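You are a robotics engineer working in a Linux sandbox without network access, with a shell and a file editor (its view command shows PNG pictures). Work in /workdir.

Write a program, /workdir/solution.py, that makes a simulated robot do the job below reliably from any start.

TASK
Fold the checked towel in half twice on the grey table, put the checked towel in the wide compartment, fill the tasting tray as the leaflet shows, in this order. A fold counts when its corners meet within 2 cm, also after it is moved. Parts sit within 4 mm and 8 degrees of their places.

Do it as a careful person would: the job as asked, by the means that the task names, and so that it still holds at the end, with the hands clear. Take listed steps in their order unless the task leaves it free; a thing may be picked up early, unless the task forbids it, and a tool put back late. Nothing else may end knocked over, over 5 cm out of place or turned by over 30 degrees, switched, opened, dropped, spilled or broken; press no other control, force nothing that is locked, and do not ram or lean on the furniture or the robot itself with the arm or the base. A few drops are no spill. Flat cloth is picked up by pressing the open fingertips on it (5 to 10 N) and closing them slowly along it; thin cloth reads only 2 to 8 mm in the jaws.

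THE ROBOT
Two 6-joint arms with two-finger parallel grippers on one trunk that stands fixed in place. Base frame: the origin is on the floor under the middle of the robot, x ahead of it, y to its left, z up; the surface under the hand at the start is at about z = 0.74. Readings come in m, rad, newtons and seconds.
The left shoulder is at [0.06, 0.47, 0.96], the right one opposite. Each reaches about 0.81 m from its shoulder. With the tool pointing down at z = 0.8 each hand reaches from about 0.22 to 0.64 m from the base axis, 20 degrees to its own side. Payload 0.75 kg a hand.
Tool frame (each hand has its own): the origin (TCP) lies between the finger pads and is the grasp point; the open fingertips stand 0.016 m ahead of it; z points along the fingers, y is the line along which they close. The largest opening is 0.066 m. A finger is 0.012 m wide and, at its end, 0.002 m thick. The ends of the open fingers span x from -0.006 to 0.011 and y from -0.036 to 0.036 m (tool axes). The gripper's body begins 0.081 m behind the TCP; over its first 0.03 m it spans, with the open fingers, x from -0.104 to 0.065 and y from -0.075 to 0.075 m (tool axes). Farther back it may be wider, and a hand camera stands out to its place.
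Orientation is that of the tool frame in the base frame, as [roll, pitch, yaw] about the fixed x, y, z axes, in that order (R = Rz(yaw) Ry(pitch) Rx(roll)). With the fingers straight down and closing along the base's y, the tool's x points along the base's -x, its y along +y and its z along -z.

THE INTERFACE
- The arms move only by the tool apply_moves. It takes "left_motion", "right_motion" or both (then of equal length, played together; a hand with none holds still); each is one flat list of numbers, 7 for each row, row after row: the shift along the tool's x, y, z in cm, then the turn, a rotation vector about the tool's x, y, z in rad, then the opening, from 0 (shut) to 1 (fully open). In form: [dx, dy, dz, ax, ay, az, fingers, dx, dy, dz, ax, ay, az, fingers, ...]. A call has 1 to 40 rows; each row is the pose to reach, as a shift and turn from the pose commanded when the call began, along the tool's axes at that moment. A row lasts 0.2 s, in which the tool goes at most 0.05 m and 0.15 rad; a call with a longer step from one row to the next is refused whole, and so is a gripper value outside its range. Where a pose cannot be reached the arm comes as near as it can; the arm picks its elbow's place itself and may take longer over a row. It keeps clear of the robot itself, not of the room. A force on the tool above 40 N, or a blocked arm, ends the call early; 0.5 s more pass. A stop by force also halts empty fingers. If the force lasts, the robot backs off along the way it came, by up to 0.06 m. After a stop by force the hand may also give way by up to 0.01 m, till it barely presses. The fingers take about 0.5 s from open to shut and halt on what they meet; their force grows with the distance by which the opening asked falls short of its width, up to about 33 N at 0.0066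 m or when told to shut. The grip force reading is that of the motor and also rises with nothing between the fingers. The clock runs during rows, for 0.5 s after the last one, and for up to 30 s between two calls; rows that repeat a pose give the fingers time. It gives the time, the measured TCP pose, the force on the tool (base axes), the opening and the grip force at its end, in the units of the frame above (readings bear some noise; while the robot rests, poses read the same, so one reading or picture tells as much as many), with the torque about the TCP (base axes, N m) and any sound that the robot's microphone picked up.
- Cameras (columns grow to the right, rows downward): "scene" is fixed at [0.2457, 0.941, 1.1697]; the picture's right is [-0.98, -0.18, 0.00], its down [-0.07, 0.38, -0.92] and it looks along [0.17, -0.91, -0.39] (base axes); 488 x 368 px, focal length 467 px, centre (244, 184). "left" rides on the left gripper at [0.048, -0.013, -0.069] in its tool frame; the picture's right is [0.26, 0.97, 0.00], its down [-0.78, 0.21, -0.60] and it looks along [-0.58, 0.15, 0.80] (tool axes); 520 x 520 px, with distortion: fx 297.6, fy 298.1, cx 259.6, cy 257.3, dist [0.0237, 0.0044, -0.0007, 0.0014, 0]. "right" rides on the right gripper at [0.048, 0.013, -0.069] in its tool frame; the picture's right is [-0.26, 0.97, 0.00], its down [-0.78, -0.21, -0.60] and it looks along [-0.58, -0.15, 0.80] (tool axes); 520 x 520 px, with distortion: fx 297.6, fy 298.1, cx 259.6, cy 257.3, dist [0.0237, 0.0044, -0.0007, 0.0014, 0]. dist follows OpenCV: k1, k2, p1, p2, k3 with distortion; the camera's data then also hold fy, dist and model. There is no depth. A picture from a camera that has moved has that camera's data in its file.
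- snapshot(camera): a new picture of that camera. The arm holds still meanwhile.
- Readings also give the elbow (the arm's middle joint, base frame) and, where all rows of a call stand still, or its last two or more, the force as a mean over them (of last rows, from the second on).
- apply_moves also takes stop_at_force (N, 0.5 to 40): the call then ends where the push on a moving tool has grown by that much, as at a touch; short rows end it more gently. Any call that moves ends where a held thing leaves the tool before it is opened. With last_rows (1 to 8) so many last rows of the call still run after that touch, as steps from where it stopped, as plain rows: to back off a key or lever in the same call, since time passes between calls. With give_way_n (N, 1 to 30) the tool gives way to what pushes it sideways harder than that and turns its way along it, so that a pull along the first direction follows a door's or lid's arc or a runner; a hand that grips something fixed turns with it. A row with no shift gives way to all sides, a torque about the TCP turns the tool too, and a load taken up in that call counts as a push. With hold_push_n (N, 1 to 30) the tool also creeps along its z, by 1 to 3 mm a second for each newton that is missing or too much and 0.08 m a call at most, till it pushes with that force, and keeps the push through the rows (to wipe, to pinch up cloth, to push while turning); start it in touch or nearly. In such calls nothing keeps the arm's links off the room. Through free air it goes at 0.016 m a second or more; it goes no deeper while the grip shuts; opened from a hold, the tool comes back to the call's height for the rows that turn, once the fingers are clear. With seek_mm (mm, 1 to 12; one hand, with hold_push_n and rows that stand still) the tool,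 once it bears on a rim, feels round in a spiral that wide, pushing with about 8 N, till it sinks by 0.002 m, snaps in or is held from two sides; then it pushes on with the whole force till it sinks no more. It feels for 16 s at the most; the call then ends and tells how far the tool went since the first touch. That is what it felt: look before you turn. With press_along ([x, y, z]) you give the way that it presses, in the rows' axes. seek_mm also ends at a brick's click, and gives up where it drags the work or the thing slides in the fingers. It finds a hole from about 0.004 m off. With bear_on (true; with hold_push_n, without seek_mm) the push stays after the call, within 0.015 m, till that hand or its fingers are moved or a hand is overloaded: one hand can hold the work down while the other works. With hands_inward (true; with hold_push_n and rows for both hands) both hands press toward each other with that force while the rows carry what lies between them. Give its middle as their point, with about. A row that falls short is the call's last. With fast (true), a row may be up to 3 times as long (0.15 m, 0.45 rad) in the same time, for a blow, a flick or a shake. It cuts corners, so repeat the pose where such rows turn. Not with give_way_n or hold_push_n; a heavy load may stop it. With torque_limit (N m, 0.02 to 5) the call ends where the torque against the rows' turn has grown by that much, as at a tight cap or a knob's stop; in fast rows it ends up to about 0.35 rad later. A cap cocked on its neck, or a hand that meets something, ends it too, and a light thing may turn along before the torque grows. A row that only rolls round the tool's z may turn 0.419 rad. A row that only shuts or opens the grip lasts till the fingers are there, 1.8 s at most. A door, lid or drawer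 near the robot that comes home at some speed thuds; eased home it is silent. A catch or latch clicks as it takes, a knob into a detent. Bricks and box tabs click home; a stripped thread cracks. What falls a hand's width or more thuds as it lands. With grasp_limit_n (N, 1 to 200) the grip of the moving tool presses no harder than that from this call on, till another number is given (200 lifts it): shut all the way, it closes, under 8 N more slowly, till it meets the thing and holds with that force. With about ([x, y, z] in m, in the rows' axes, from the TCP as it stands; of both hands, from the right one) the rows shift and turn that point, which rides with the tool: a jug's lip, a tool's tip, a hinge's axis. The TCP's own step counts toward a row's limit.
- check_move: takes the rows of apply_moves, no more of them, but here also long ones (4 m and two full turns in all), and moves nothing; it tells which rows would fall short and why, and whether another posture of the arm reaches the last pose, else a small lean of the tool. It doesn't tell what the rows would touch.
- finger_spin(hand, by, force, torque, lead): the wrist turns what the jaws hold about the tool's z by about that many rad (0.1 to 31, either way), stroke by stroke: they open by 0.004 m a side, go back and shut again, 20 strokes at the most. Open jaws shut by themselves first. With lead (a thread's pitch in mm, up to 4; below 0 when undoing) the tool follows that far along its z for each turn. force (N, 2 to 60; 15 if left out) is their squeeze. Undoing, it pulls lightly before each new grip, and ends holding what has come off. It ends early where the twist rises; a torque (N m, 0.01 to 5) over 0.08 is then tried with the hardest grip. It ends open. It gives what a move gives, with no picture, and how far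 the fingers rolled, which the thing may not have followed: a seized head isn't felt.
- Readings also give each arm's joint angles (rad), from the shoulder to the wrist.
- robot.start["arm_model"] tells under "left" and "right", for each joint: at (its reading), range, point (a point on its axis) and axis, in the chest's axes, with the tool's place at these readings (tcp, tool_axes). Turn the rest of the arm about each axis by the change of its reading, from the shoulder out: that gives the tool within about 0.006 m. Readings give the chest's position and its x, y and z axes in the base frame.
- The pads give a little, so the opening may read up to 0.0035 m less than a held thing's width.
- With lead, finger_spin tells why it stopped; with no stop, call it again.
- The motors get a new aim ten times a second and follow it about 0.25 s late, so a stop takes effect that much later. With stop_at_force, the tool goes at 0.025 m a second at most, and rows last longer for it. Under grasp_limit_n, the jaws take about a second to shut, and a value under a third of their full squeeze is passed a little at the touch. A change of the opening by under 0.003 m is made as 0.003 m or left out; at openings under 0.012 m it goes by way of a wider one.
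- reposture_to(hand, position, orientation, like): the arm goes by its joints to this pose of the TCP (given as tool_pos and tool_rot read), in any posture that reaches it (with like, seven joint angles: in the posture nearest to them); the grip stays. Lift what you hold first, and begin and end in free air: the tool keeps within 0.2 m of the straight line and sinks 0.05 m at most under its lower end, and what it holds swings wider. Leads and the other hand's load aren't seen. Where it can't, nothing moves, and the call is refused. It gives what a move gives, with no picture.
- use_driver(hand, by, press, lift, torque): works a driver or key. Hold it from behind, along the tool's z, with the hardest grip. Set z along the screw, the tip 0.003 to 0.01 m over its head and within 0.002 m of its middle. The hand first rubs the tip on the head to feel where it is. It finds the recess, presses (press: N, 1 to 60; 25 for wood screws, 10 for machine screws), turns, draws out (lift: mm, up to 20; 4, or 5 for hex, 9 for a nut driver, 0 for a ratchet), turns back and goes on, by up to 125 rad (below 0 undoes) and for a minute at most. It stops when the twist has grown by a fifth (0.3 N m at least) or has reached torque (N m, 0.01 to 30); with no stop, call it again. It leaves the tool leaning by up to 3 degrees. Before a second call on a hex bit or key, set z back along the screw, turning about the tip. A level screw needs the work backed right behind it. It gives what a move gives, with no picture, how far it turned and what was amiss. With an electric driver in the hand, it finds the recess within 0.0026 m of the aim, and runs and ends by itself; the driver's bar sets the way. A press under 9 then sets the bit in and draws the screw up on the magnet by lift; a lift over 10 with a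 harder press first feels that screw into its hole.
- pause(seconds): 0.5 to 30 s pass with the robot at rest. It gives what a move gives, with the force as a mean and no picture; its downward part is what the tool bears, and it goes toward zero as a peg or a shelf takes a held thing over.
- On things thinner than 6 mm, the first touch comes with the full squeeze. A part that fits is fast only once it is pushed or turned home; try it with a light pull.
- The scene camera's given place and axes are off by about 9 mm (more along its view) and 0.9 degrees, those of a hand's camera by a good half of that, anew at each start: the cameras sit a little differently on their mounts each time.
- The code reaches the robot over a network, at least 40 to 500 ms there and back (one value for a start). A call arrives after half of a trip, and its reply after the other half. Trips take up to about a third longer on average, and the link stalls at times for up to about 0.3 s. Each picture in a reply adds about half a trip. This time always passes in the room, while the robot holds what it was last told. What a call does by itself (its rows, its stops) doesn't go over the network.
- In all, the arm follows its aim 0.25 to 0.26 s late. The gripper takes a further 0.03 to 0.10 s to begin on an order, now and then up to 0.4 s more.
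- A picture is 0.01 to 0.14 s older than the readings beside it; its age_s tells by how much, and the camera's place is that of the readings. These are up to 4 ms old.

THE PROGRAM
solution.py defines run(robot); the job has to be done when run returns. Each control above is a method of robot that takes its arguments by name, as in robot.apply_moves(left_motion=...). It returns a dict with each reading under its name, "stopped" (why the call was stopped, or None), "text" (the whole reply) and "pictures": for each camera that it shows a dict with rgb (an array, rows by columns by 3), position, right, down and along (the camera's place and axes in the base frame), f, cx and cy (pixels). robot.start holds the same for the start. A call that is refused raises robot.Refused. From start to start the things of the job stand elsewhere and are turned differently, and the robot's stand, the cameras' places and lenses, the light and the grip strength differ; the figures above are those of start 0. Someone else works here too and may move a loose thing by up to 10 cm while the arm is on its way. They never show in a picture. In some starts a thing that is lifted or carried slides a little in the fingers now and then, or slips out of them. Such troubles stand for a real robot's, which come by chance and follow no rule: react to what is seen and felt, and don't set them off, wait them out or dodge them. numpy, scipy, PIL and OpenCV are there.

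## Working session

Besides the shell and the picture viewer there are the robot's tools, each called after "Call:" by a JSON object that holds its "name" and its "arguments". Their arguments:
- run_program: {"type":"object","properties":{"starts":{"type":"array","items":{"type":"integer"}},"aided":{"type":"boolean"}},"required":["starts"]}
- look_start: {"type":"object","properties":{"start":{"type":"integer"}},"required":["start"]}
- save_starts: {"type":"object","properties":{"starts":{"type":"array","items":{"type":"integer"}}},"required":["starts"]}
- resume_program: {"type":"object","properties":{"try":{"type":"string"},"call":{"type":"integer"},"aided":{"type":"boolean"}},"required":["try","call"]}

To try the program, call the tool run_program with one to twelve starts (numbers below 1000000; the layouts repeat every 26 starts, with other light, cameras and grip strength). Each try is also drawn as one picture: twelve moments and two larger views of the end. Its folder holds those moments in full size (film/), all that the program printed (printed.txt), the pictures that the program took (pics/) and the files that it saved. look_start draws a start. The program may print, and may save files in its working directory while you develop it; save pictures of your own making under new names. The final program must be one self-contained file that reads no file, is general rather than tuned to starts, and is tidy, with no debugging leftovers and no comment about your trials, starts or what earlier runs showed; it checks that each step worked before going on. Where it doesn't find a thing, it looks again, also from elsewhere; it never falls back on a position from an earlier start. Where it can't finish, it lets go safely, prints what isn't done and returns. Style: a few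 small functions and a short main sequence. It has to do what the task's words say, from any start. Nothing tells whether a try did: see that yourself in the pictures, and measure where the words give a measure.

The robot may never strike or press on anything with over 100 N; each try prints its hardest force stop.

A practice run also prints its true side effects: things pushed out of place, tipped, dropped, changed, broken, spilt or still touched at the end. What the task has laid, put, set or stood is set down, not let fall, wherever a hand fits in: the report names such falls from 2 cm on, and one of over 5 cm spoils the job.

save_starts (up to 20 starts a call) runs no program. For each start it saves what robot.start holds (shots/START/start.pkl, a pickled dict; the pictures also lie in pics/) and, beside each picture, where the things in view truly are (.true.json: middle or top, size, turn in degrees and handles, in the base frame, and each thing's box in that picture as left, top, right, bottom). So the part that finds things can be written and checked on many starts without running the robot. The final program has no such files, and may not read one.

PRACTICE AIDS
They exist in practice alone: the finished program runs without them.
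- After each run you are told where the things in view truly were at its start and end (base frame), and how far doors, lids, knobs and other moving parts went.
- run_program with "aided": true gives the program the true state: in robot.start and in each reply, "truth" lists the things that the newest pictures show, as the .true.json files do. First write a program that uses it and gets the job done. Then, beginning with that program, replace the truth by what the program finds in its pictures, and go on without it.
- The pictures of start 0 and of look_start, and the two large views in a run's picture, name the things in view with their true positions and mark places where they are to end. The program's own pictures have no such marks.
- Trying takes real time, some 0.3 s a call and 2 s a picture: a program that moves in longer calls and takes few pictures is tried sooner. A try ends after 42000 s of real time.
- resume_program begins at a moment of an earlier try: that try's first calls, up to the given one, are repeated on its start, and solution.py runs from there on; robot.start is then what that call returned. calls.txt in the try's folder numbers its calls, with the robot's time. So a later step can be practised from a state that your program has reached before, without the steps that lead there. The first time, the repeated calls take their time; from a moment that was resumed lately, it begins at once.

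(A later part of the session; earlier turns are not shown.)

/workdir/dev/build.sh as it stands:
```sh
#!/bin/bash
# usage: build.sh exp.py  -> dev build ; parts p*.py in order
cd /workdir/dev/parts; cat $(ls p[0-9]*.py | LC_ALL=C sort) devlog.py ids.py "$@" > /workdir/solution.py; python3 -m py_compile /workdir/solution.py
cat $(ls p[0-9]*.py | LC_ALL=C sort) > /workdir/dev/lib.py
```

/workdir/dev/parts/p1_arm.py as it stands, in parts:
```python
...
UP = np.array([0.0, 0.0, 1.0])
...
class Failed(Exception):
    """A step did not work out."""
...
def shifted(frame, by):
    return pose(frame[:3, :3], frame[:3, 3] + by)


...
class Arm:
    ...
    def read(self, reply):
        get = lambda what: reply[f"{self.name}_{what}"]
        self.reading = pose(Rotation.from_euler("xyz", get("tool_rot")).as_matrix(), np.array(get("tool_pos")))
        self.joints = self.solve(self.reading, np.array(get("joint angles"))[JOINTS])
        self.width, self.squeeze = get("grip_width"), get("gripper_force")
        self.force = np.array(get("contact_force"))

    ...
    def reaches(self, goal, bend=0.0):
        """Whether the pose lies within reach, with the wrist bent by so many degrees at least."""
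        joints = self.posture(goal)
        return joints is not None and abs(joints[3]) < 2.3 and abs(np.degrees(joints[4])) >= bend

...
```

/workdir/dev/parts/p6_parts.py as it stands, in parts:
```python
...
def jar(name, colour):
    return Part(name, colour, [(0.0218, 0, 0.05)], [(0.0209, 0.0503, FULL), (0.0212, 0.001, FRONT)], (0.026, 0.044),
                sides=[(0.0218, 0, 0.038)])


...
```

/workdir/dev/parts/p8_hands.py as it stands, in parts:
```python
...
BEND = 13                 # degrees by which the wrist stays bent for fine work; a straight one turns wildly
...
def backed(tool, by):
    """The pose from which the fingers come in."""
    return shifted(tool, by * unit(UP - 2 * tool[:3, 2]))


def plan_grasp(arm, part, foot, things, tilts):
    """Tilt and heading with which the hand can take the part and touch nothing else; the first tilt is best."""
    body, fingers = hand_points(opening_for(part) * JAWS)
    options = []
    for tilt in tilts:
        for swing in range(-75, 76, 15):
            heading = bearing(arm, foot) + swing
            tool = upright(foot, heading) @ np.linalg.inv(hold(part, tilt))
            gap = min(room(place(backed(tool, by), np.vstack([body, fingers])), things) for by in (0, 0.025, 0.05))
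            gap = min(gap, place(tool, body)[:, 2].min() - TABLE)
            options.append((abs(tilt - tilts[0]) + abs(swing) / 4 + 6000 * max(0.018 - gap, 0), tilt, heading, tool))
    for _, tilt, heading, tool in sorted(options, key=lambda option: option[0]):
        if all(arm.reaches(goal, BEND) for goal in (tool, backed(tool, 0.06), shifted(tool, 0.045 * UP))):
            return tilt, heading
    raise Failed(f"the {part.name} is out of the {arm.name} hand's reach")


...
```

```bash
cd /workdir/dev; python3 - <<'E'
p='parts/p8_hands.py'; s=open(p).read()
old=s[s.index("    for _, tilt, heading, tool in sorted("):s.index("    raise Failed(f\"the {part.name} is out of")]
new='''    for bend in (BEND, 0):
        for _, tilt, heading, tool in sorted(options, key=lambda option: option[0]):
            if all(arm.reaches(goal, bend) for goal in (tool, backed(tool, 0.06), shifted(tool, 0.045 * UP))):
                return tilt, heading
'''
s=s.replace(old,new); open(p,'w').write(s)
p='parts/p6_parts.py'; s=open(p).read()
s=s.replace("(0.026, 0.044)","(0.029, 0.044)"); open(p,'w').write(s)
E
./build.sh exp21.py; python3 dry21.py 1 3
```

```text
1 264 5 pot 15/0 dip 65/0 lid 15/0 pal 15/-15 amb 55/-30 dar 15/-15 [ 86.   9. 177.]
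3 267 4 pot 15/0 dip 65/30 lid 15/0 pal 55/15 amb 15/0 dar 60/0 [115.  10. 177.]
```

Call:
{"name": "run_program", "arguments": {"starts": [0,1,2,3,4,7,8,9,10,11,12,16], "aided": true}}

```text
start 0: the program ran to its end; ended at 371 s after 262 calls; force stops 0; side effects: none; picture: runs/021_start0/film.png
truly, at the start (base frame, m): checked towel middle [0.386, 0.019, 0.741], its own corners [[0.231, -0.188, 0.741], [0.532, -0.186, 0.741], [0.535, 0.216, 0.741], [0.233, 0.214, 0.742]], 100% lying open; grey table top [0.585, -0.05, 0.74], turned -90.0 degrees; wide compartment top [0.41, -0.396, 0.748], turned -90.0 degrees; honey pot middle [0.7, 0.238, 0.77], turned 88.0 degrees; honey dipper middle [0.509, 0.302, 0.803], turned -83.0 degrees; pot lid middle [0.434, 0.385, 0.753], turned 16.0 degrees; pale honey jar middle [0.325, 0.314, 0.765], turned 99.0 degrees; amber honey jar middle [0.415, 0.292, 0.765], turned 18.0 degrees; dark honey jar middle [0.494, 0.485, 0.765], turned 90.0 degrees; tasting tray middle [0.41, -0.355, 0.755], turned -90.0 degrees; dipper stand middle [0.509, 0.302, 0.755], turned -83.0 degrees
truly, at the end (base frame, m): checked towel middle [0.386, 0.019, 0.741], its own corners [[0.231, -0.188, 0.741], [0.532, -0.186, 0.741], [0.535, 0.216, 0.741], [0.233, 0.214, 0.742]], 100% lying open; grey table top [0.585, -0.05, 0.74], turned -90.0 degrees; honey pot middle [0.517, -0.254, 0.778], turned -9.0 degrees; honey dipper middle [0.517, -0.254, 0.81], turned -167.0 degrees; pot lid middle [0.516, -0.254, 0.814], turned -89.0 degrees; pale honey jar middle [0.451, -0.254, 0.773], turned 16.0 degrees; amber honey jar middle [0.386, -0.255, 0.773], turned -69.0 degrees; dark honey jar middle [0.319,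 -0.254, 0.773], turned -25.0 degrees; tasting tray middle [0.41, -0.355, 0.755], turned -90.0 degrees; dipper stand middle [0.51, 0.302, 0.755], turned -83.0 degrees

start 1: the program ran to its end; ended at 389 s after 267 calls; force stops 0; side effects: none; picture: runs/021_start1/film.png
truly, at the start (base frame, m): checked towel middle [0.48, 0.02, 0.741], its own corners [[0.328, -0.19, 0.741], [0.629, -0.183, 0.741], [0.625, 0.22, 0.741], [0.324, 0.213, 0.742]], 100% lying open; grey table top [0.585, -0.05, 0.74], turned -90.0 degrees; wide compartment top [0.41, -0.396, 0.748], turned -90.0 degrees; honey pot middle [0.614, 0.449, 0.77], turned -18.0 degrees; honey dipper middle [0.644, 0.265, 0.803], turned -70.0 degrees; pot lid middle [0.452, 0.298, 0.753], turned -119.0 degrees; pale honey jar middle [0.333, 0.37, 0.765], turned 72.0 degrees; amber honey jar middle [0.756, 0.31, 0.765], turned 130.0 degrees; dark honey jar middle [0.284, 0.282, 0.765], turned 132.0 degrees; tasting tray middle [0.41, -0.355, 0.755], turned -90.0 degrees; folded teal t-shirt middle [0.44, 1.047, 0.771], turned -89.0 degrees
truly, at the end (base frame, m): checked towel middle [0.48, 0.02, 0.741], its own corners [[0.328, -0.19, 0.741], [0.629, -0.183, 0.741], [0.625, 0.22, 0.741], [0.324, 0.213, 0.742]], 100% lying open; grey table top [0.585, -0.05, 0.74], turned -90.0 degrees; wide compartment top [0.41, -0.396, 0.748], turned -90.0 degrees; honey pot middle [0.517, -0.254, 0.778], turned -132.0 degrees; honey dipper middle [0.517, -0.253, 0.81], turned 115.0 degrees; pot lid middle [0.517, -0.254, 0.814], turned 156.0 degrees; pale honey jar middle [0.451, -0.256, 0.773], turned -10.0 degrees; amber honey jar middle [0.386, -0.254, 0.773], turned 29.0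 degrees; dark honey jar middle [0.318, -0.256, 0.773], turned 70.0 degrees; tasting tray middle [0.41, -0.355, 0.755], turned -90.0 degrees; dipper stand middle [0.643, 0.265, 0.755], turned -70.0 degrees

start 2: the program ran to its end; ended at 341 s after 237 calls; force stops 0; side effects: none; picture: runs/021_start2/film.png
truly, at the start (base frame, m): checked towel middle [0.42, 0.031, 0.741], its own corners [[0.262, -0.174, 0.741], [0.563, -0.177, 0.741], [0.572, 0.226, 0.741], [0.27, 0.229, 0.742]], 100% lying open; grey table top [0.585, -0.05, 0.74], turned -90.0 degrees; wide compartment top [0.41, -0.396, 0.748], turned -90.0 degrees; honey pot middle [0.365, 0.304, 0.77], turned -171.0 degrees; honey dipper middle [0.666, 0.231, 0.803], turned -117.0 degrees; pot lid middle [0.309, 0.447, 0.753], turned 61.0 degrees; pale honey jar middle [0.483, 0.307, 0.765], turned 149.0 degrees; amber honey jar middle [0.667, 0.34, 0.765], turned 56.0 degrees; dark honey jar middle [0.457, 0.492, 0.765], turned 52.0 degrees; tasting tray middle [0.41, -0.355, 0.755], turned -90.0 degrees; folded teal t-shirt middle [0.44, 1.047, 0.771], turned -89.0 degrees; folded teal t-shirt middle [0.432, 1.05, 0.75], turned -91.0 degrees
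truly, at the end (base frame, m): checked towel middle [0.42, 0.031, 0.741], its own corners [[0.262, -0.174, 0.741], [0.563, -0.177, 0.741], [0.572, 0.226, 0.741], [0.27, 0.229, 0.742]], 100% lying open; grey table top [0.585, -0.05, 0.74], turned -90.0 degrees; honey pot middle [0.517, -0.255, 0.778], turned 102.0 degrees; honey dipper middle [0.518, -0.255, 0.81], turned 97.0 degrees; pot lid middle [0.518, -0.255, 0.814], turned -45.0 degrees; pale honey jar middle [0.453, -0.255, 0.773], turned 55.0 degrees; amber honey jar middle [0.386, -0.254, 0.773], turned -45.0 degrees; dark honey jar middle [0.32, -0.254, 0.773], turned -67.0 degrees; tasting tray middle [0.41, -0.355, 0.755], turned -90.0 degrees; dipper stand middle [0.665, 0.234, 0.755], turned -118.0 degrees

start 3: the program ran to its end; ended at 336 s after 214 calls; force stops 0; side effects: none; picture: runs/021_start3/film.png
truly, at the start (base frame, m): checked towel middle [0.488, 0.018, 0.741], its own corners [[0.335, -0.191, 0.741], [0.637, -0.185, 0.741], [0.634, 0.217, 0.741], [0.333, 0.212, 0.742]], 100% lying open; grey table top [0.635, -0.05, 0.74], turned -90.0 degrees; wide compartment top [0.46, -0.396, 0.748], turned -90.0 degrees; honey pot middle [0.486, 0.451, 0.77], turned 77.0 degrees; honey dipper middle [0.536, 0.269, 0.803], turned -107.0 degrees; pot lid middle [0.63, 0.417, 0.753], turned 37.0 degrees; pale honey jar middle [0.763, 0.255, 0.765], turned -23.0 degrees; amber honey jar middle [0.444, 0.35, 0.765], turned -157.0 degrees; dark honey jar middle [0.79, 0.327, 0.765], turned 4.0 degrees; dipper stand middle [0.536, 0.269, 0.755], turned -107.0 degrees; tasting tray middle [0.46, -0.355, 0.755], turned -90.0 degrees
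truly, at the end (base frame, m): checked towel middle [0.488, 0.018, 0.741], its own corners [[0.335, -0.191, 0.741], [0.637, -0.185, 0.741], [0.634, 0.217, 0.741], [0.333, 0.212, 0.742]], 100% lying open; grey table top [0.635, -0.05, 0.74], turned -90.0 degrees; wide compartment top [0.46, -0.396, 0.748], turned -90.0 degrees; honey pot middle [0.568, -0.254, 0.778], turned -29.0 degrees; honey dipper middle [0.567, -0.254, 0.81], turned 75.0 degrees; pot lid middle [0.665, 0.486, 0.753], turned 36.0 degrees; pale honey jar middle [0.502, -0.254, 0.773], turned -117.0 degrees; amber honey jar middle [0.435, -0.254, 0.779], turned 110.0 degrees; dark honey jar middle [0.79, 0.327, 0.765], turned 4.0 degrees; tasting tray middle [0.46, -0.355, 0.755], turned -90.0 degrees; dipper stand middle [0.536, 0.269, 0.755], turned -107.0 degrees

start 4: the program ran to its end; ended at 380 s after 251 calls; force stops 0; side effects: none; picture: runs/021_start4/film.png
truly, at the start (base frame, m): checked towel middle [0.462, 0.022, 0.741], its own corners [[0.3, -0.18, 0.741], [0.601, -0.188, 0.741], [0.617, 0.215, 0.741], [0.316, 0.223, 0.742]], 100% lying open; grey table top [0.585, -0.05, 0.74], turned -90.0 degrees; wide compartment top [0.41, -0.396, 0.748], turned -90.0 degrees; honey pot middle [0.474, 0.424, 0.77], turned -62.0 degrees; honey dipper middle [0.674, 0.144, 0.803], turned -103.0 degrees; pot lid middle [0.487, 0.31, 0.753], turned 34.0 degrees; pale honey jar middle [0.394, 0.392, 0.765], turned -95.0 degrees; amber honey jar middle [0.397, 0.304, 0.765], turned -113.0 degrees; dark honey jar middle [0.296, 0.408, 0.765], turned -2.0 degrees; dipper stand middle [0.674, 0.144, 0.755], turned -103.0 degrees; tasting tray middle [0.41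, -0.355, 0.755], turned -90.0 degrees
truly, at the end (base frame, m): checked towel middle [0.462, 0.022, 0.741], its own corners [[0.3, -0.18, 0.741], [0.601, -0.188, 0.741], [0.617, 0.215, 0.741], [0.316, 0.223, 0.742]], 100% lying open; grey table top [0.585, -0.05, 0.74], turned -90.0 degrees; wide compartment top [0.41, -0.396, 0.748], turned -90.0 degrees; honey pot middle [0.516, -0.254, 0.778], turned -172.0 degrees; honey dipper middle [0.516, -0.254, 0.81], turned 115.0 degrees; pot lid middle [0.516, -0.253, 0.814], turned -62.0 degrees; pale honey jar middle [0.453, -0.253, 0.773], turned 169.0 degrees; amber honey jar middle [0.386, -0.253, 0.773], turned 155.0 degrees; dark honey jar middle [0.321, -0.255, 0.773], turned -102.0 degrees; tasting tray middle [0.41, -0.355, 0.755], turned -90.0 degrees; dipper stand middle [0.672, 0.144, 0.755], turned -103.0 degrees; tray leaflet middle [0.728, -0.188, 0.873], turned -89.0 degrees

start 7: the program ran to its end; ended at 352 s after 232 calls; force stops 0; side effects: none; picture: runs/021_start7/film.png
truly, at the start (base frame, m): checked towel middle [0.385, 0.02, 0.741], its own corners [[0.222, -0.181, 0.741], [0.523, -0.191, 0.741], [0.541, 0.211, 0.741], [0.24, 0.221, 0.742]], 100% lying open; grey table top [0.585, -0.05, 0.74], turned -90.0 degrees; wide compartment top [0.41, -0.396, 0.748], turned -90.0 degrees; honey pot middle [0.682, 0.295, 0.77], turned -131.0 degrees; honey dipper middle [0.577, 0.281, 0.803], turned -73.0 degrees; pot lid middle [0.525, 0.463, 0.753], turned 140.0 degrees; pale honey jar middle [0.265, 0.456, 0.765], turned -29.0 degrees; amber honey jar middle [0.281, 0.349, 0.765], turned -156.0 degrees; dark honey jar middle [0.52, 0.371, 0.765], turned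 172.0 degrees; tasting tray middle [0.41, -0.355, 0.755], turned -90.0 degrees; tray leaflet middle [0.746, -0.07, 0.873], turned -106.0 degrees; folded teal t-shirt middle [0.44, 1.047, 0.771], turned -89.0 degrees; folded teal t-shirt middle [0.432, 1.05, 0.75], turned -91.0 degrees
truly, at the end (base frame, m): checked towel middle [0.385, 0.02, 0.741], its own corners [[0.222, -0.181, 0.741], [0.523, -0.191, 0.741], [0.541, 0.211, 0.741], [0.24, 0.221, 0.742]], 100% lying open; grey table top [0.585, -0.05, 0.74], turned -90.0 degrees; wide compartment top [0.41, -0.396, 0.748], turned -90.0 degrees; honey pot middle [0.517, -0.255, 0.778], turned 142.0 degrees; honey dipper middle [0.516, -0.255, 0.81], turned 100.0 degrees; pot lid middle [0.517, -0.255, 0.814], turned 22.0 degrees; pale honey jar middle [0.332, 0.402, 0.766], turned -29.0 degrees; amber honey jar middle [0.386, -0.256, 0.773], turned 88.0 degrees; dark honey jar middle [0.32, -0.256, 0.773], turned 65.0 degrees; tasting tray middle [0.41, -0.355, 0.755], turned -90.0 degrees; dipper stand middle [0.576, 0.282, 0.755], turned -73.0 degrees

start 8: the program ran to its end; ended at 361 s after 263 calls; force stops 0; side effects: none; picture: runs/021_start8/film.png
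truly, at the start (base frame, m): checked towel middle [0.38, 0.028, 0.741], its own corners [[0.225, -0.179, 0.741], [0.526, -0.177, 0.741], [0.529, 0.225, 0.741], [0.227, 0.223, 0.742]], 100% lying open; grey table top [0.585, -0.05, 0.74], turned -90.0 degrees; wide compartment top [0.41, -0.396, 0.748], turned -90.0 degrees; honey pot middle [0.63, 0.374, 0.77], turned 82.0 degrees; honey dipper middle [0.668, 0.259, 0.803], turned -72.0 degrees; pot lid middle [0.385, 0.382, 0.753], turned -141.0 degrees; pale honey jar middle [0.503, 0.323, 0.765], turned 35.0 degrees; amber honey jar middle [0.291, 0.337, 0.765], turned -97.0 degrees; dark honey jar middle [0.299, 0.424, 0.765], turned 160.0 degrees; tasting tray middle [0.41, -0.355, 0.755], turned -90.0 degrees; folded teal t-shirt middle [0.44, 1.047, 0.771], turned -89.0 degrees; folded teal t-shirt middle [0.432, 1.05, 0.75], turned -91.0 degrees
truly, at the end (base frame, m): checked towel middle [0.38, 0.028, 0.741], its own corners [[0.225, -0.179, 0.741], [0.526, -0.177, 0.741], [0.529, 0.225, 0.741], [0.227, 0.223, 0.742]], 100% lying open; wide compartment top [0.41, -0.396, 0.748], turned -90.0 degrees; honey pot middle [0.516, -0.255, 0.778], turned -22.0 degrees; honey dipper middle [0.517, -0.256, 0.81], turned 137.0 degrees; pot lid middle [0.517, -0.256, 0.814], turned 122.0 degrees; pale honey jar middle [0.449, -0.255, 0.773], turned -61.0 degrees; amber honey jar middle [0.385, -0.253, 0.773], turned -151.0 degrees; dark honey jar middle [0.321, -0.255, 0.773], turned 56.0 degrees; tasting tray middle [0.41, -0.355, 0.755], turned -90.0 degrees; dipper stand middle [0.668, 0.26, 0.755], turned -72.0 degrees

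start 9: the program ran to its end; ended at 362 s after 212 calls; force stops 0; side effects: none; picture: runs/021_start9/film.png
truly, at the start (base frame, m): checked towel middle [0.492, 0.026, 0.741], its own corners [[0.342, -0.185, 0.741], [0.644, -0.175, 0.741], [0.635, 0.227, 0.741], [0.334, 0.217, 0.742]], 100% lying open; grey table top [0.635, -0.05, 0.74], turned -90.0 degrees; wide compartment top [0.46, -0.396, 0.748], turned -90.0 degrees; honey pot middle [0.457, 0.305, 0.77], turned 117.0 degrees; honey dipper middle [0.745, 0.237, 0.803], turned -91.0 degrees; pot lid middle [0.557, 0.351, 0.753], turned 171.0 degrees; pale honey jar middle [0.63, 0.435, 0.765], turned 59.0 degrees; amber honey jar middle [0.382, 0.456, 0.765], turned -79.0 degrees; dark honey jar middle [0.334, 0.383, 0.765], turned -154.0 degrees; tasting tray middle [0.46, -0.355, 0.755], turned -90.0 degrees; dipper stand middle [0.745, 0.237, 0.755], turned -91.0 degrees
truly, at the end (base frame, m): checked towel middle [0.492, 0.025, 0.741], its own corners [[0.342, -0.185, 0.741], [0.644, -0.175, 0.741], [0.635, 0.227, 0.741], [0.334, 0.216, 0.742]], 100% lying open; grey table top [0.635, -0.05, 0.74], turned -90.0 degrees; wide compartment top [0.46, -0.396, 0.748], turned -90.0 degrees; honey pot middle [0.464, 0.368, 0.77], turned 116.0 degrees; honey dipper middle [0.746, 0.238, 0.804], turned -94.0 degrees; pot lid middle [0.358, -0.047, 0.755], turned 114.0 degrees; pale honey jar middle [0.503, -0.254, 0.773], turned -36.0 degrees; amber honey jar middle [0.437, -0.254, 0.773], turned 173.0 degrees; dark honey jar middle [0.371, -0.254, 0.773], turned 123.0 degrees; tasting tray middle [0.46, -0.355, 0.755], turned -90.0 degrees; dipper stand middle [0.746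, 0.237, 0.755], turned -91.0 degrees; tray leaflet middle [0.782, -0.237, 0.873], turned -83.0 degrees

start 10: the program ran to its end; ended at 335 s after 235 calls; force stops 0; side effects: none; picture: runs/021_start10/film.png
truly, at the start (base frame, m): checked towel middle [0.452, 0.021, 0.741], its own corners [[0.284, -0.176, 0.741], [0.585, -0.193, 0.741], [0.613, 0.209, 0.741], [0.312, 0.226, 0.742]], 100% lying open; grey table top [0.585, -0.05, 0.74], turned -90.0 degrees; wide compartment top [0.41, -0.396, 0.748], turned -90.0 degrees; honey pot middle [0.518, 0.412, 0.77], turned 23.0 degrees; honey dipper middle [0.709, 0.218, 0.803], turned -79.0 degrees; pot lid middle [0.411, 0.337, 0.753], turned -27.0 degrees; pale honey jar middle [0.432, 0.421, 0.765], turned -64.0 degrees; amber honey jar middle [0.3, 0.295, 0.765], turned 69.0 degrees; dark honey jar middle [0.354, 0.461, 0.765], turned -122.0 degrees; tasting tray middle [0.41, -0.355, 0.755], turned -90.0 degrees
truly, at the end (base frame, m): checked towel middle [0.452, 0.021, 0.741], its own corners [[0.284, -0.176, 0.741], [0.585, -0.193, 0.741], [0.613, 0.209, 0.741], [0.312, 0.226, 0.742]], 100% lying open; grey table top [0.585, -0.05, 0.74], turned -90.0 degrees; honey pot middle [0.517, -0.256, 0.778], turned -82.0 degrees; honey dipper middle [0.516, -0.255, 0.81], turned 138.0 degrees; pot lid middle [0.341, 0.392, 0.753], turned -30.0 degrees; pale honey jar middle [0.452, -0.254, 0.773], turned -171.0 degrees; amber honey jar middle [0.386, -0.255, 0.773], turned 9.0 degrees; dark honey jar middle [0.32, -0.255, 0.773], turned 111.0 degrees; tasting tray middle [0.41, -0.355, 0.755], turned -90.0 degrees; dipper stand middle [0.707, 0.217, 0.755], turned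 -79.0 degrees

start 11: the program ran to its end; ended at 323 s after 230 calls; force stops 0; side effects: none; picture: runs/021_start11/film.png
truly, at the start (base frame, m): checked towel middle [0.427, 0.018, 0.741], its own corners [[0.266, -0.185, 0.741], [0.568, -0.191, 0.741], [0.581, 0.211, 0.741], [0.28, 0.217, 0.742]], 100% lying open; grey table top [0.585, -0.05, 0.74], turned -90.0 degrees; wide compartment top [0.41, -0.396, 0.748], turned -90.0 degrees; honey pot middle [0.707, 0.265, 0.77], turned 35.0 degrees; honey dipper middle [0.589, 0.307, 0.803], turned -94.0 degrees; pot lid middle [0.451, 0.29, 0.753], turned -8.0 degrees; pale honey jar middle [0.381, 0.463, 0.765], turned -114.0 degrees; amber honey jar middle [0.36, 0.35, 0.765], turned 134.0 degrees; dark honey jar middle [0.257, 0.417, 0.765], turned 152.0 degrees; dipper stand middle [0.589, 0.307, 0.755], turned -94.0 degrees; tasting tray middle [0.41, -0.355, 0.755], turned -90.0 degrees; tray leaflet middle [0.73, -0.164, 0.873], turned -95.0 degrees
truly, at the end (base frame, m): checked towel middle [0.427, 0.017, 0.741], its own corners [[0.266, -0.185, 0.741], [0.568, -0.191, 0.741], [0.581, 0.211, 0.741], [0.279, 0.216, 0.742]], 100% lying open; grey table top [0.585, -0.05, 0.74], turned -90.0 degrees; wide compartment top [0.41, -0.396, 0.748], turned -90.0 degrees; honey pot middle [0.518, -0.255, 0.778], turned -47.0 degrees; honey dipper middle [0.518, -0.253, 0.81], turned 109.0 degrees; pot lid middle [0.376, 0.286, 0.753], turned -9.0 degrees; pale honey jar middle [0.452, -0.254, 0.773], turned 132.0 degrees; amber honey jar middle [0.386, -0.255, 0.773], turned 38.0 degrees; dark honey jar middle [0.32, -0.254, 0.773], turned 67.0 degrees; tasting tray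 middle [0.41, -0.355, 0.755], turned -90.0 degrees; dipper stand middle [0.588, 0.307, 0.755], turned -94.0 degrees; tray leaflet middle [0.73, -0.164, 0.873], turned -95.0 degrees

start 12: the program ran to its end; ended at 301 s after 233 calls; force stops 0; side effects: none; picture: runs/021_start12/film.png
truly, at the start (base frame, m): checked towel middle [0.43, 0.017, 0.741], its own corners [[0.268, -0.185, 0.741], [0.569, -0.193, 0.741], [0.585, 0.209, 0.741], [0.284, 0.217, 0.742]], 100% lying open; grey table top [0.585, -0.05, 0.74], turned -90.0 degrees; wide compartment top [0.41, -0.396, 0.748], turned -90.0 degrees; honey pot middle [0.705, 0.286, 0.77], turned -153.0 degrees; honey dipper middle [0.655, 0.168, 0.803], turned -121.0 degrees; pot lid middle [0.473, 0.356, 0.753], turned 59.0 degrees; pale honey jar middle [0.351, 0.438, 0.765], turned 7.0 degrees; amber honey jar middle [0.562, 0.395, 0.765], turned -128.0 degrees; dark honey jar middle [0.337, 0.318, 0.765], turned -52.0 degrees; tasting tray middle [0.41, -0.355, 0.755], turned -90.0 degrees; dipper stand middle [0.655, 0.168, 0.755], turned -121.0 degrees
truly, at the end (base frame, m): checked towel middle [0.43, 0.017, 0.741], its own corners [[0.268, -0.185, 0.741], [0.569, -0.193, 0.741], [0.585, 0.209, 0.741], [0.284, 0.217, 0.742]], 100% lying open; grey table top [0.585, -0.05, 0.74], turned -90.0 degrees; wide compartment top [0.41, -0.396, 0.748], turned -90.0 degrees; honey pot middle [0.703, 0.286, 0.77], turned -151.0 degrees; honey dipper middle [0.253, -0.095, 0.749], turned 120.0 degrees; pot lid middle [0.331, -0.055, 0.754], turned 22.0 degrees; pale honey jar middle [0.451, -0.255, 0.773], turned -84.0 degrees; amber honey jar middle [0.386, -0.254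, 0.773], turned 127.0 degrees; dark honey jar middle [0.359, -0.012, 0.766], turned -78.0 degrees; tasting tray middle [0.41, -0.355, 0.755], turned -90.0 degrees; dipper stand middle [0.654, 0.169, 0.755], turned -120.0 degrees; tray leaflet middle [0.756, -0.189, 0.873], turned -91.0 degrees

start 16: the program ran to its end; ended at 366 s after 235 calls; force stops 0; side effects: none; picture: runs/021_start16/film.png
truly, at the start (base frame, m): checked towel middle [0.42, 0.031, 0.741], its own corners [[0.262, -0.174, 0.741], [0.563, -0.177, 0.741], [0.572, 0.226, 0.741], [0.27, 0.229, 0.742]], 100% lying open; grey table top [0.585, -0.05, 0.74], turned -90.0 degrees; wide compartment top [0.41, -0.396, 0.748], turned -90.0 degrees; honey pot middle [0.335, 0.293, 0.77], turned -9.0 degrees; honey dipper middle [0.671, 0.173, 0.803], turned -52.0 degrees; pot lid middle [0.465, 0.32, 0.753], turned -61.0 degrees; pale honey jar middle [0.68, 0.457, 0.765], turned -27.0 degrees; amber honey jar middle [0.389, 0.493, 0.765], turned 122.0 degrees; dark honey jar middle [0.316, 0.402, 0.765], turned 35.0 degrees; dipper stand middle [0.671, 0.173, 0.755], turned -52.0 degrees; tasting tray middle [0.41, -0.355, 0.755], turned -90.0 degrees
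truly, at the end (base frame, m): checked towel middle [0.42, 0.031, 0.741], its own corners [[0.262, -0.174, 0.741], [0.563, -0.177, 0.741], [0.572, 0.226, 0.741], [0.27, 0.229, 0.742]], 100% lying open; grey table top [0.585, -0.05, 0.74], turned -90.0 degrees; wide compartment top [0.41, -0.396, 0.748], turned -90.0 degrees; honey pot middle [0.517, -0.254, 0.778], turned -87.0 degrees; honey dipper middle [0.517, -0.254, 0.81], turned 167.0 degrees; pot lid middle [0.37, 0.308, 0.753], turned -58.0 degrees; pale honey jar middle [0.452, -0.256, 0.773], turned -151.0 degrees; amber honey jar middle [0.386, -0.256, 0.773], turned 6.0 degrees; dark honey jar middle [0.32, -0.254, 0.773], turned -62.0 degrees; tasting tray middle [0.41, -0.355, 0.755], turned -90.0 degrees; dipper stand middle [0.669, 0.174, 0.755], turned -52.0 degrees; tray leaflet middle [0.746, -0.191, 0.873], turned -79.0 degrees
```

```bash
cd /workdir/runs; cut -c1-230 021_start0/out.txt | sed 's/, /,/g' | head -75; for s in 1 2 3 4 7 8 9 10 11 12 16; do echo "== $s"; grep -B2 "FAIL " 021_start$s/out.txt | cut -c1-260| sed 's/, /,/g'; done
```

```text
0 21:32:36
found 6 29.8
pot 29.8 ([700.0,238.0,770.0],{'yaw': 88.0,'tilt': 0,'foot_top_z': [0.74,0.8]})
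   close l 27 d [2.1,-0.8,2.8] lean [0.0,0.0] 0.71
   close l 29 d [-0.4,0.1,0.8] lean [0.0,-0.0] 0.71
   shut 32 0.0564 32.8 [-5.7,2.5,2.5]
   held l 34 d [-0.2,-1.1,0.1] lean [1.3,-0.1] 0.69
   set 36 [2.4,-1.3,5.4] [-1.2,0.5,2.5]
   close r 41 d [2.3,-1.1,1.8] lean [0.0,0.0] 0.60
   close r 43 d [-0.0,-0.5,0.8] lean [0.0,0.0] 0.71
   shut 47 0.0573 32.6 [4.6,5.4,-0.2]
   held r 49 d [0.2,0.0,0.5] lean [0.6,0.5] 0.75
   held r 51 d [-0.2,0.5,0.0] lean [1.1,-0.8] 0.65
   tray r 51 d [1.3,0.4,-0.7] lean [0.0,-0.0] 0.97
   held r 53 d [-0.2,-0.1,0.1] lean [-0.5,-0.2] 0.70
   tray r 53 d [-0.6,1.2,1.1] lean [0.0,-0.1] 0.93
   over 58 [-0.4,-2.0,16.0] [4.0,1.0,-4.6]
   in 59 [0.3,1.7,9.6] [-1.8,-1.3,5.3]
   down 60 [4.4,1.8,8.4] [-6.1,-4.4,10.3]
  END ([515.0,-254.0,778.0],{'yaw': -9.0,'tilt': 0,'foot_top_z': [0.748,0.808]}) [410.0,-355.0,755.0]
dipper 80.9 ([509.0,302.0,803.0],{'yaw': -83.0,'tilt': 0,'foot_top_z': [0.746,0.861]})
   close l 66 d [0.1,-5.7,1.5] lean [-0.0,0.0] 0.79
   close l 68 d [0.4,1.5,0.8] lean [-0.0,0.0] 0.89
   shut 73 0.0069 25.7 [-0.7,-0.4,-3.5]
   held l 75 d [1.0,0.8,2.8] lean [-1.1,0.0] 0.74
   close r 78 d [-0.8,-1.5,2.4] lean [0.0,-1.7] 0.84
   close r 80 d [0.1,-1.0,-0.4] lean [0.1,-1.5] 0.80
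   shut 83 0.0106 31.1 [-1.0,-2.1,1.8]
   held r 86 d [1.4,1.7,-1.1] lean [0.0,-1.7] 0.97
   held r 89 d [2.4,-0.2,-1.5] lean [0.1,-0.7] 0.94
   pot r 89 d [-0.9,1.7,-0.6] lean [-0.0,-0.0] 0.74
   held r 91 d [0.1,-0.1,-0.3] lean [0.4,-0.1] 1.00
   pot r 91 d [0.6,-0.2,-1.0] lean [0.0,-0.0] 0.96
   over 96 [0.8,0.2,18.6] [5.2,3.9,-0.6]
   in 97 [-1.3,0.1,6.4] [-0.4,-0.9,2.8]
   down 98 [1.2,-0.1,2.2] [1.1,1.0,7.7]
  END ([515.0,-254.0,811.0],{'yaw': -166.0,'tilt': 0,'foot_top_z': [0.753,0.868]}) [410.0,-355.0,755.0]
lid 139.0 ([434.0,385.0,753.0],{'yaw': 16.0,'tilt': 0,'foot_top_z': [0.74,0.766]})
   close l 104 d [-3.8,1.3,2.2] lean [-0.0,0.0] 0.77
   close l 106 d [0.1,0.5,0.5] lean [-0.0,0.0] 0.74
   shut 111 0.0239 32.8 [5.2,-0.5,0.6]
   held l 113 d [0.1,0.3,0.1] lean [0.1,0.2] 0.73
   set 115 [1.9,-1.3,3.5] [-2.4,3.8,9.3]
   close r 120 d [-0.8,5.4,1.0] lean [-0.0,-0.0] 0.52
   close r 122 d [-0.2,-0.7,1.3] lean [-0.0,-0.0] 0.41
   shut 125 0.0251 32.8 [2.3,2.7,0.3]
   held r 127 d [-1.0,-0.4,1.9] lean [-0.0,0.9] 0.73
   held r 129 d [-0.0,-0.1,-0.1] lean [0.5,-0.5] 0.75
   dipper r 129 d [0.2,-2.2,0.5] lean [-0.0,0.4] 0.70
   held r 131 d [0.3,0.2,-0.1] lean [-0.4,-0.4] 0.72
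   dipper r 131 d [-5.4,2.5,-0.0] lean [-0.1,-0.5] 0.86
   thread 137 [1.2,1.9,-7.7] [1.6,-0.1,2.0]
   over 143 [0.1,0.3,6.8] [9.4,4.7,-4.8]
   in 144 [1.5,0.2,3.1] [1.4,-0.1,2.8]
   seek 145 [7.0,2.0,1.1] [-0.8,0.7,8.4] time: 215.0
left_tool_pos: [0.3996,0.2688,0.9218]
left_tool_rot: [3.112,0.331,2.401]
left_contact_force: [1.1,-1.2,-0.9]
left_mean force: [1.27,-0.92,-0.92]
left_moment: [0.05,0.03,0.01]
left_grip_width: 0.0658
left_gripper_force: 0.1
left_joint angles: [0.511,0.031,0.0,2.053,0.066,0.
   down 145 [7.0,2.0,1.1] [-0.8,0.7,8.4]
  END ([516.0,-254.0,814.0],{'yaw': -89.0,'tilt': 0,'foot_top_z': [0.801,0.827]}) [410.0,-355.0,755.0]
pale jar 218.0 ([325.0,314.0,765.0],{'yaw': 99.0,'tilt': 0,'foot_top_z': [0.74,0.791]})
   close l 151 d [1.2,3.5,1.2] lean [-0.0,0.0] 0.71
   close l 153 d [0.2,-0.0,0.0] lean [-0.0,0.0] 0.65
   shut 155 0.0428 33.2 [-4.8,2.8,2.9]
   held l 157 d [1.6,1.1,0.3] lean [-1.2,-0.2] 0.80
   set 159 [1.7,-0.0,3.5] [-4.8,7.7,7.7]
   close r 164 d [0.9,0.6,1.2] lean [0.0,0.0] 0.52
   close r 166 d [-1.7,-1.2,2.1] lean [0.0,-0.0] 0.81
   shut 172 0.0426 32.5 [-0.2,0.3,0.6]
   held r 174 d [0.9,0.5,0.8] lean [-0.2,-0.8] 0.90
== 1
== 2
== 3
lid 159.0 ([630.0,417.0,753.0],{'yaw': 37.0,'tilt': 0,'foot_top_z': [0.74,0.766]})
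   close l 104 d [6.2,9.5,0.1] lean [0.0,-0.0] 0.23
FAIL Failed('the lid is not where it was seen') ['run','fetch','take','close_on']
--
  END ([435.0,-254.0,779.0],{'yaw': 110.0,'tilt': 24,'foot_top_z': [0.745,0.814]}) [460.0,-355.0,755.0]
dark jar 318.9 ([790.0,327.0,765.0],{'yaw': 4.0,'tilt': 0,'foot_top_z': [0.74,0.791]})
FAIL Failed("the dark jar is out of the left hand's reach") ['run','fetch','take','plan_grasp']
== 4
== 7
pale jar 220.6 ([265.0,456.0,765.0],{'yaw': -29.0,'tilt': 0,'foot_top_z': [0.74,0.791]})
   close l 142 d [6.2,-9.7,0.2] lean [0.0,-0.0] 0.19
FAIL Failed('the pale jar is not where it was seen') ['run','fetch','take','close_on']
== 8
== 9
pot 40.0 ([457.0,305.0,770.0],{'yaw': 117.0,'tilt': 0,'foot_top_z': [0.74,0.8]})
   close l 27 d [2.2,8.8,-0.3] lean [-0.0,0.0] 0.21
FAIL Failed('the pot is not where it was seen') ['run','fetch','take','close_on']
--
   close l 45 d [0.5,0.5,1.9] lean [-0.0,-0.0] 0.49
   shut 47 0.0037 33.0 [-4.4,2.4,5.0]
FAIL Failed("the fingers missed the dipper's stand") ['run','fetch','take','close_on']
--
   shut 80 0.0245 32.4 [-3.2,-4.2,2.8]
   held r 82 d [-0.2,1.2,-0.2] lean [0.3,0.6] 0.76
FAIL KeyError(<<run_path>.Part object at 0x7f8592d0d310>) ['run','onto_pot']
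== 10
   close l 107 d [-2.6,-1.0,0.2] lean [-0.0,-0.0] 0.41
   close l 109 d [-0.1,2.9,0.1] lean [-0.0,-0.0] 0.18
FAIL Failed('the lid is not where it was seen') ['run','fetch','take','close_on']
== 11
   close l 108 d [-1.1,0.1,0.9] lean [-0.0,-0.0] 0.59
   close l 110 d [0.8,2.6,0.6] lean [-0.0,-0.0] 0.06
FAIL Failed('the lid is not where it was seen') ['run','fetch','take','close_on']
== 12
   shut 32 0.057 29.7 [2.3,-0.8,0.5]
   held l 34 d [-0.0,0.4,-0.2] lean [0.9,-0.8] 0.67
FAIL Failed('stopped in row 5 (left hand): the held thing left the tool; the commanded pose is now the measured one') ['run','fetch','set_down','travel','checked']
--
   shut 66 0.0106 28.8 [-3.0,-4.1,0.9]
   held r 69 d [0.6,1.0,-1.3] lean [-0.5,0.1] 0.97
FAIL KeyError(<<run_path>.Part object at 0x7f50e7750d70>) ['run','into_pot']
--
   shut 107 0.0251 30.7 [1.2,1.9,-0.6]
   held r 109 d [-0.7,0.6,0.1] lean [0.2,0.7] 0.72
FAIL KeyError(<<run_path>.Part object at 0x7f50e777d310>) ['run','onto_pot']
--
   shut 216 0.043 30.8 [0.3,0.1,0.3]
   held r 218 d [1.2,0.7,0.3] lean [-0.3,-0.6] 0.84
FAIL Failed('stopped in row 3 (right hand): the held thing left the tool; the commanded pose is now the measured one') ['run','into_hole','travel','checked']
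== 16
   close l 105 d [-0.1,-0.5,0.9] lean [-0.0,0.0] 0.51
   close l 107 d [2.8,2.6,-0.4] lean [-0.0,0.0] 0.09
FAIL Failed('the lid is not where it was seen') ['run','fetch','take','close_on']
--
   held r 146 d [-0.2,0.0,0.2] lean [0.3,-0.8] 0.86
   tray r 146 d [1.0,-0.3,-0.0] lean [0.0,-0.1] 0.95
FAIL Failed('stopped in row 5 (right hand): the held thing left the tool; the commanded pose is now the measured one') ['run','into_hole','travel','checked']
```

```bash
cd /workdir/runs; f(){ grep -v "^left_\|^right_" $1 | cut -c1-200 | sed "s/, /,/g; s/'//g; s/lean //"; }; f 021_start12/out.txt | grep -A3 "FAIL \|^pot\|^dark" | grep -v "^--" | head -40; echo; f 021_start16/out.txt | tail -32; echo; f 021_start3/out.txt | grep -A24 "^amber"; grep -h "shut\|END\|FAILED" 021_start9/out.txt | cut -c1-150 | head
```

```text
pot 29.5 ([705.0,286.0,770.0],{yaw: -153.0,tilt: 0,foot_top_z: [0.74,0.8]})
   close l 27 d [-4.9,1.3,1.7] [0.0,-0.0] 0.76
   close l 29 d [-0.7,-0.4,1.0] [0.0,-0.0] 0.68
   shut 32 0.057 29.7 [2.3,-0.8,0.5]
FAIL Failed(stopped in row 5 (left hand): the held thing left the tool; the commanded pose is now the measured one) [run,fetch,set_down,travel,checked]
  FAILED ([703.0,286.0,770.0],{yaw: -151.0,tilt: 0,foot_top_z: [0.74,0.8]})
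dipper 55.9 ([655.0,168.0,803.0],{yaw: -121.0,tilt: 0,foot_top_z: [0.746,0.861]})
   close l 51 d [3.4,-1.9,1.1] [-0.0,-0.0] 0.98
FAIL KeyError(<<run_path>.Part object at 0x7f50e7750d70>) [run,into_pot]
  FAILED ([358.0,-2.0,820.0],{yaw: 175.0,tilt: 3,foot_top_z: [0.762,0.878]})
lid 114.1 ([473.0,356.0,753.0],{yaw: 59.0,tilt: 0,foot_top_z: [0.74,0.766]})
   close l 87 d [-4.9,-1.7,2.3] [-0.0,-0.0] 0.71
FAIL KeyError(<<run_path>.Part object at 0x7f50e777d310>) [run,onto_pot]
  FAILED ([357.0,-10.0,759.0],{yaw: 10.0,tilt: 1,foot_top_z: [0.745,0.772]})
pale jar 163.5 ([351.0,438.0,765.0],{yaw: 7.0,tilt: 0,foot_top_z: [0.74,0.791]})
   close l 126 d [-2.2,-4.3,1.4] [-0.0,-0.0] 0.89
dark jar 253.4 ([337.0,318.0,765.0],{yaw: -52.0,tilt: 0,foot_top_z: [0.74,0.791]})
   close l 195 d [-0.9,1.4,0.6] [-0.0,-0.0] 0.73
   close l 197 d [0.2,-0.6,0.4] [-0.0,-0.0] 0.69
   shut 199 0.043 30.7 [-4.1,2.4,2.9]
FAIL Failed(stopped in row 3 (right hand): the held thing left the tool; the commanded pose is now the measured one) [run,into_hole,travel,checked]
  FAILED ([359.0,-12.0,766.0],{yaw: -78.0,tilt: 0,foot_top_z: [0.741,0.792]})

   held l 171 d [1.0,0.1,-0.6] [1.5,0.3] 0.58
   set 173 [3.8,-0.8,2.2] [-1.9,2.0,4.9]
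   close r 178 d [-0.4,-0.1,2.1] [-0.0,-0.0] 0.85
   close r 180 d [-0.3,-0.4,0.5] [-0.0,-0.0] 0.77
   shut 182 0.0429 32.6 [-3.3,-4.9,2.8]
   held r 184 d [0.9,1.0,-1.1] [2.0,1.6] 0.66
   held r 186 d [-1.2,0.7,0.8] [0.4,-1.6] 0.70
   tray r 186 d [1.1,-0.3,0.1] [0.1,-0.0] 0.93
   held r 188 d [0.1,0.0,-0.2] [0.2,-0.3] 0.78
   tray r 188 d [-0.2,0.4,0.3] [0.2,-0.0] 0.93
   over 191 [0.2,0.1,16.9] [-4.8,-3.3,-0.4]
   in 192 [0.3,0.3,7.5] [0.4,0.1,1.6]
   down 193 [0.8,-0.0,0.9] [-1.3,-0.3,7.5]
  END ([386.0,-256.0,773.0],{yaw: 6.0,tilt: 0,foot_top_z: [0.748,0.799]}) [410.0,-355.0,755.0]
dark jar 308.2 ([316.0,402.0,765.0],{yaw: 35.0,tilt: 0,foot_top_z: [0.74,0.791]})
   close l 199 d [-0.3,-1.0,1.2] [-0.0,-0.0] 0.60
   close l 201 d [-0.3,-0.1,0.4] [-0.0,-0.0] 0.73
   shut 205 0.0429 32.3 [-5.4,1.3,3.4]
   held l 207 d [1.3,-1.1,-0.5] [-1.7,0.0] 0.88
   set 209 [2.5,-2.1,2.3] [1.8,-1.9,5.1]
   close r 214 d [2.3,2.8,-0.4] [0.0,0.0] 0.55
   close r 216 d [-0.3,-0.4,0.7] [0.0,0.0] 0.55
   shut 218 0.0429 32.5 [-5.1,-8.0,1.9]
   held r 220 d [-0.7,-0.3,1.4] [1.9,1.9] 0.72
   held r 222 d [0.8,-0.4,-0.6] [0.5,-0.7] 0.80
   tray r 222 d [0.3,0.1,-0.2] [0.2,-0.0] 0.86
   held r 224 d [-1.3,0.7,0.8] [0.4,-1.0] 0.76
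   tray r 224 d [-0.2,0.1,0.2] [0.2,-0.0] 0.94
   over 229 [0.2,0.4,16.9] [-1.5,-0.6,-2.6]
   in 230 [0.4,1.1,8.7] [-0.8,1.2,2.6]
   down 231 [0.3,1.1,1.1] [-1.1,-1.1,7.0]
  END ([320.0,-254.0,773.0],{yaw: -62.0,tilt: 0,foot_top_z: [0.748,0.799]}) [410.0,-355.0,755.0]

amber jar 244.5 ([444.0,350.0,765.0],{yaw: -157.0,tilt: 0,foot_top_z: [0.74,0.791]})
   close l 162 d [-0.7,1.3,0.5] [-0.0,-0.0] 0.73
   close l 164 d [-1.4,0.1,0.7] [-0.0,0.0] 0.73
   shut 166 0.0428 32.8 [-4.5,1.5,1.2]
   held l 168 d [1.5,-0.9,-0.4] [-1.3,0.1] 0.82
   set 170 [0.7,-0.3,1.1] [-4.0,4.4,5.0]
   close r 175 d [1.0,-2.3,2.4] [0.0,-0.0] 0.94
   close r 177 d [0.1,0.1,-0.0] [-0.0,-0.0] 0.84
   shut 182 0.0428 33.0 [-3.5,-5.0,1.6]
   held r 184 d [0.4,0.8,-0.2] [-0.0,-0.1] 0.82
   held r 186 d [-0.1,0.0,0.2] [0.1,-0.6] 0.80
   tray r 186 d [0.0,-0.2,-0.4] [0.0,0.0] 0.97
   held r 188 d [-0.1,-0.0,-0.1] [-0.3,-0.3] 0.82
   tray r 188 d [0.1,0.1,0.0] [-0.0,0.0] 0.99
   over 193 [-1.1,-0.5,16.0] [3.1,2.3,-7.3]
   in 194 [3.7,3.0,14.7] [-3.8,-1.5,9.4]
   seek 195 [-0.8,2.2,10.1] [4.1,-0.4,6.5] time: 313.7
   down 196 [-1.0,2.3,8.3] [-11.8,-7.2,25.4]
  END ([435.0,-254.0,779.0],{yaw: 110.0,tilt: 24,foot_top_z: [0.745,0.814]}) [460.0,-355.0,755.0]
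dark jar 318.9 ([790.0,327.0,765.0],{yaw: 4.0,tilt: 0,foot_top_z: [0.74,0.791]})
FAIL Failed("the dark jar is out of the left hands reach") [run,fetch,take,plan_grasp]
  FAILED ([790.0,327.0,765.0],{yaw: 4.0,tilt: 0,foot_top_z: [0.74,0.791]})
  FAILED ([464.0, 368.0, 770.0], {'yaw': 116.0, 'tilt': 0, 'foot_top_z': [0.74, 0.8]})
   shut 47 0.0037 33.0 [-4.4, 2.4, 5.0]
  FAILED ([746.0, 238.0, 804.0], {'yaw': -94.0, 'tilt': 0, 'foot_top_z': [0.746, 0.861]})
   shut 67 0.0248 32.7 [-8.7, 1.6, 1.8]
   shut 80 0.0245 32.4 [-3.2, -4.2, 2.8]
  FAILED ([398.0, -11.0, 759.0], {'yaw': 130.0, 'tilt': 1, 'foot_top_z': [0.745, 0.772]})
   shut 104 0.0428 32.7 [-9.3, 1.0, 2.2]
   shut 121 0.0425 32.2 [0.7, 0.9, -0.4]
  END ([503.0, -254.0, 774.0], {'yaw': -36.0, 'tilt': 0, 'foot_top_z': [0.748, 0.799]}) [460.0, -355.0, 755.0]
   shut 144 0.0425 32.4 [-1.4, 0.6, 2.7]
```

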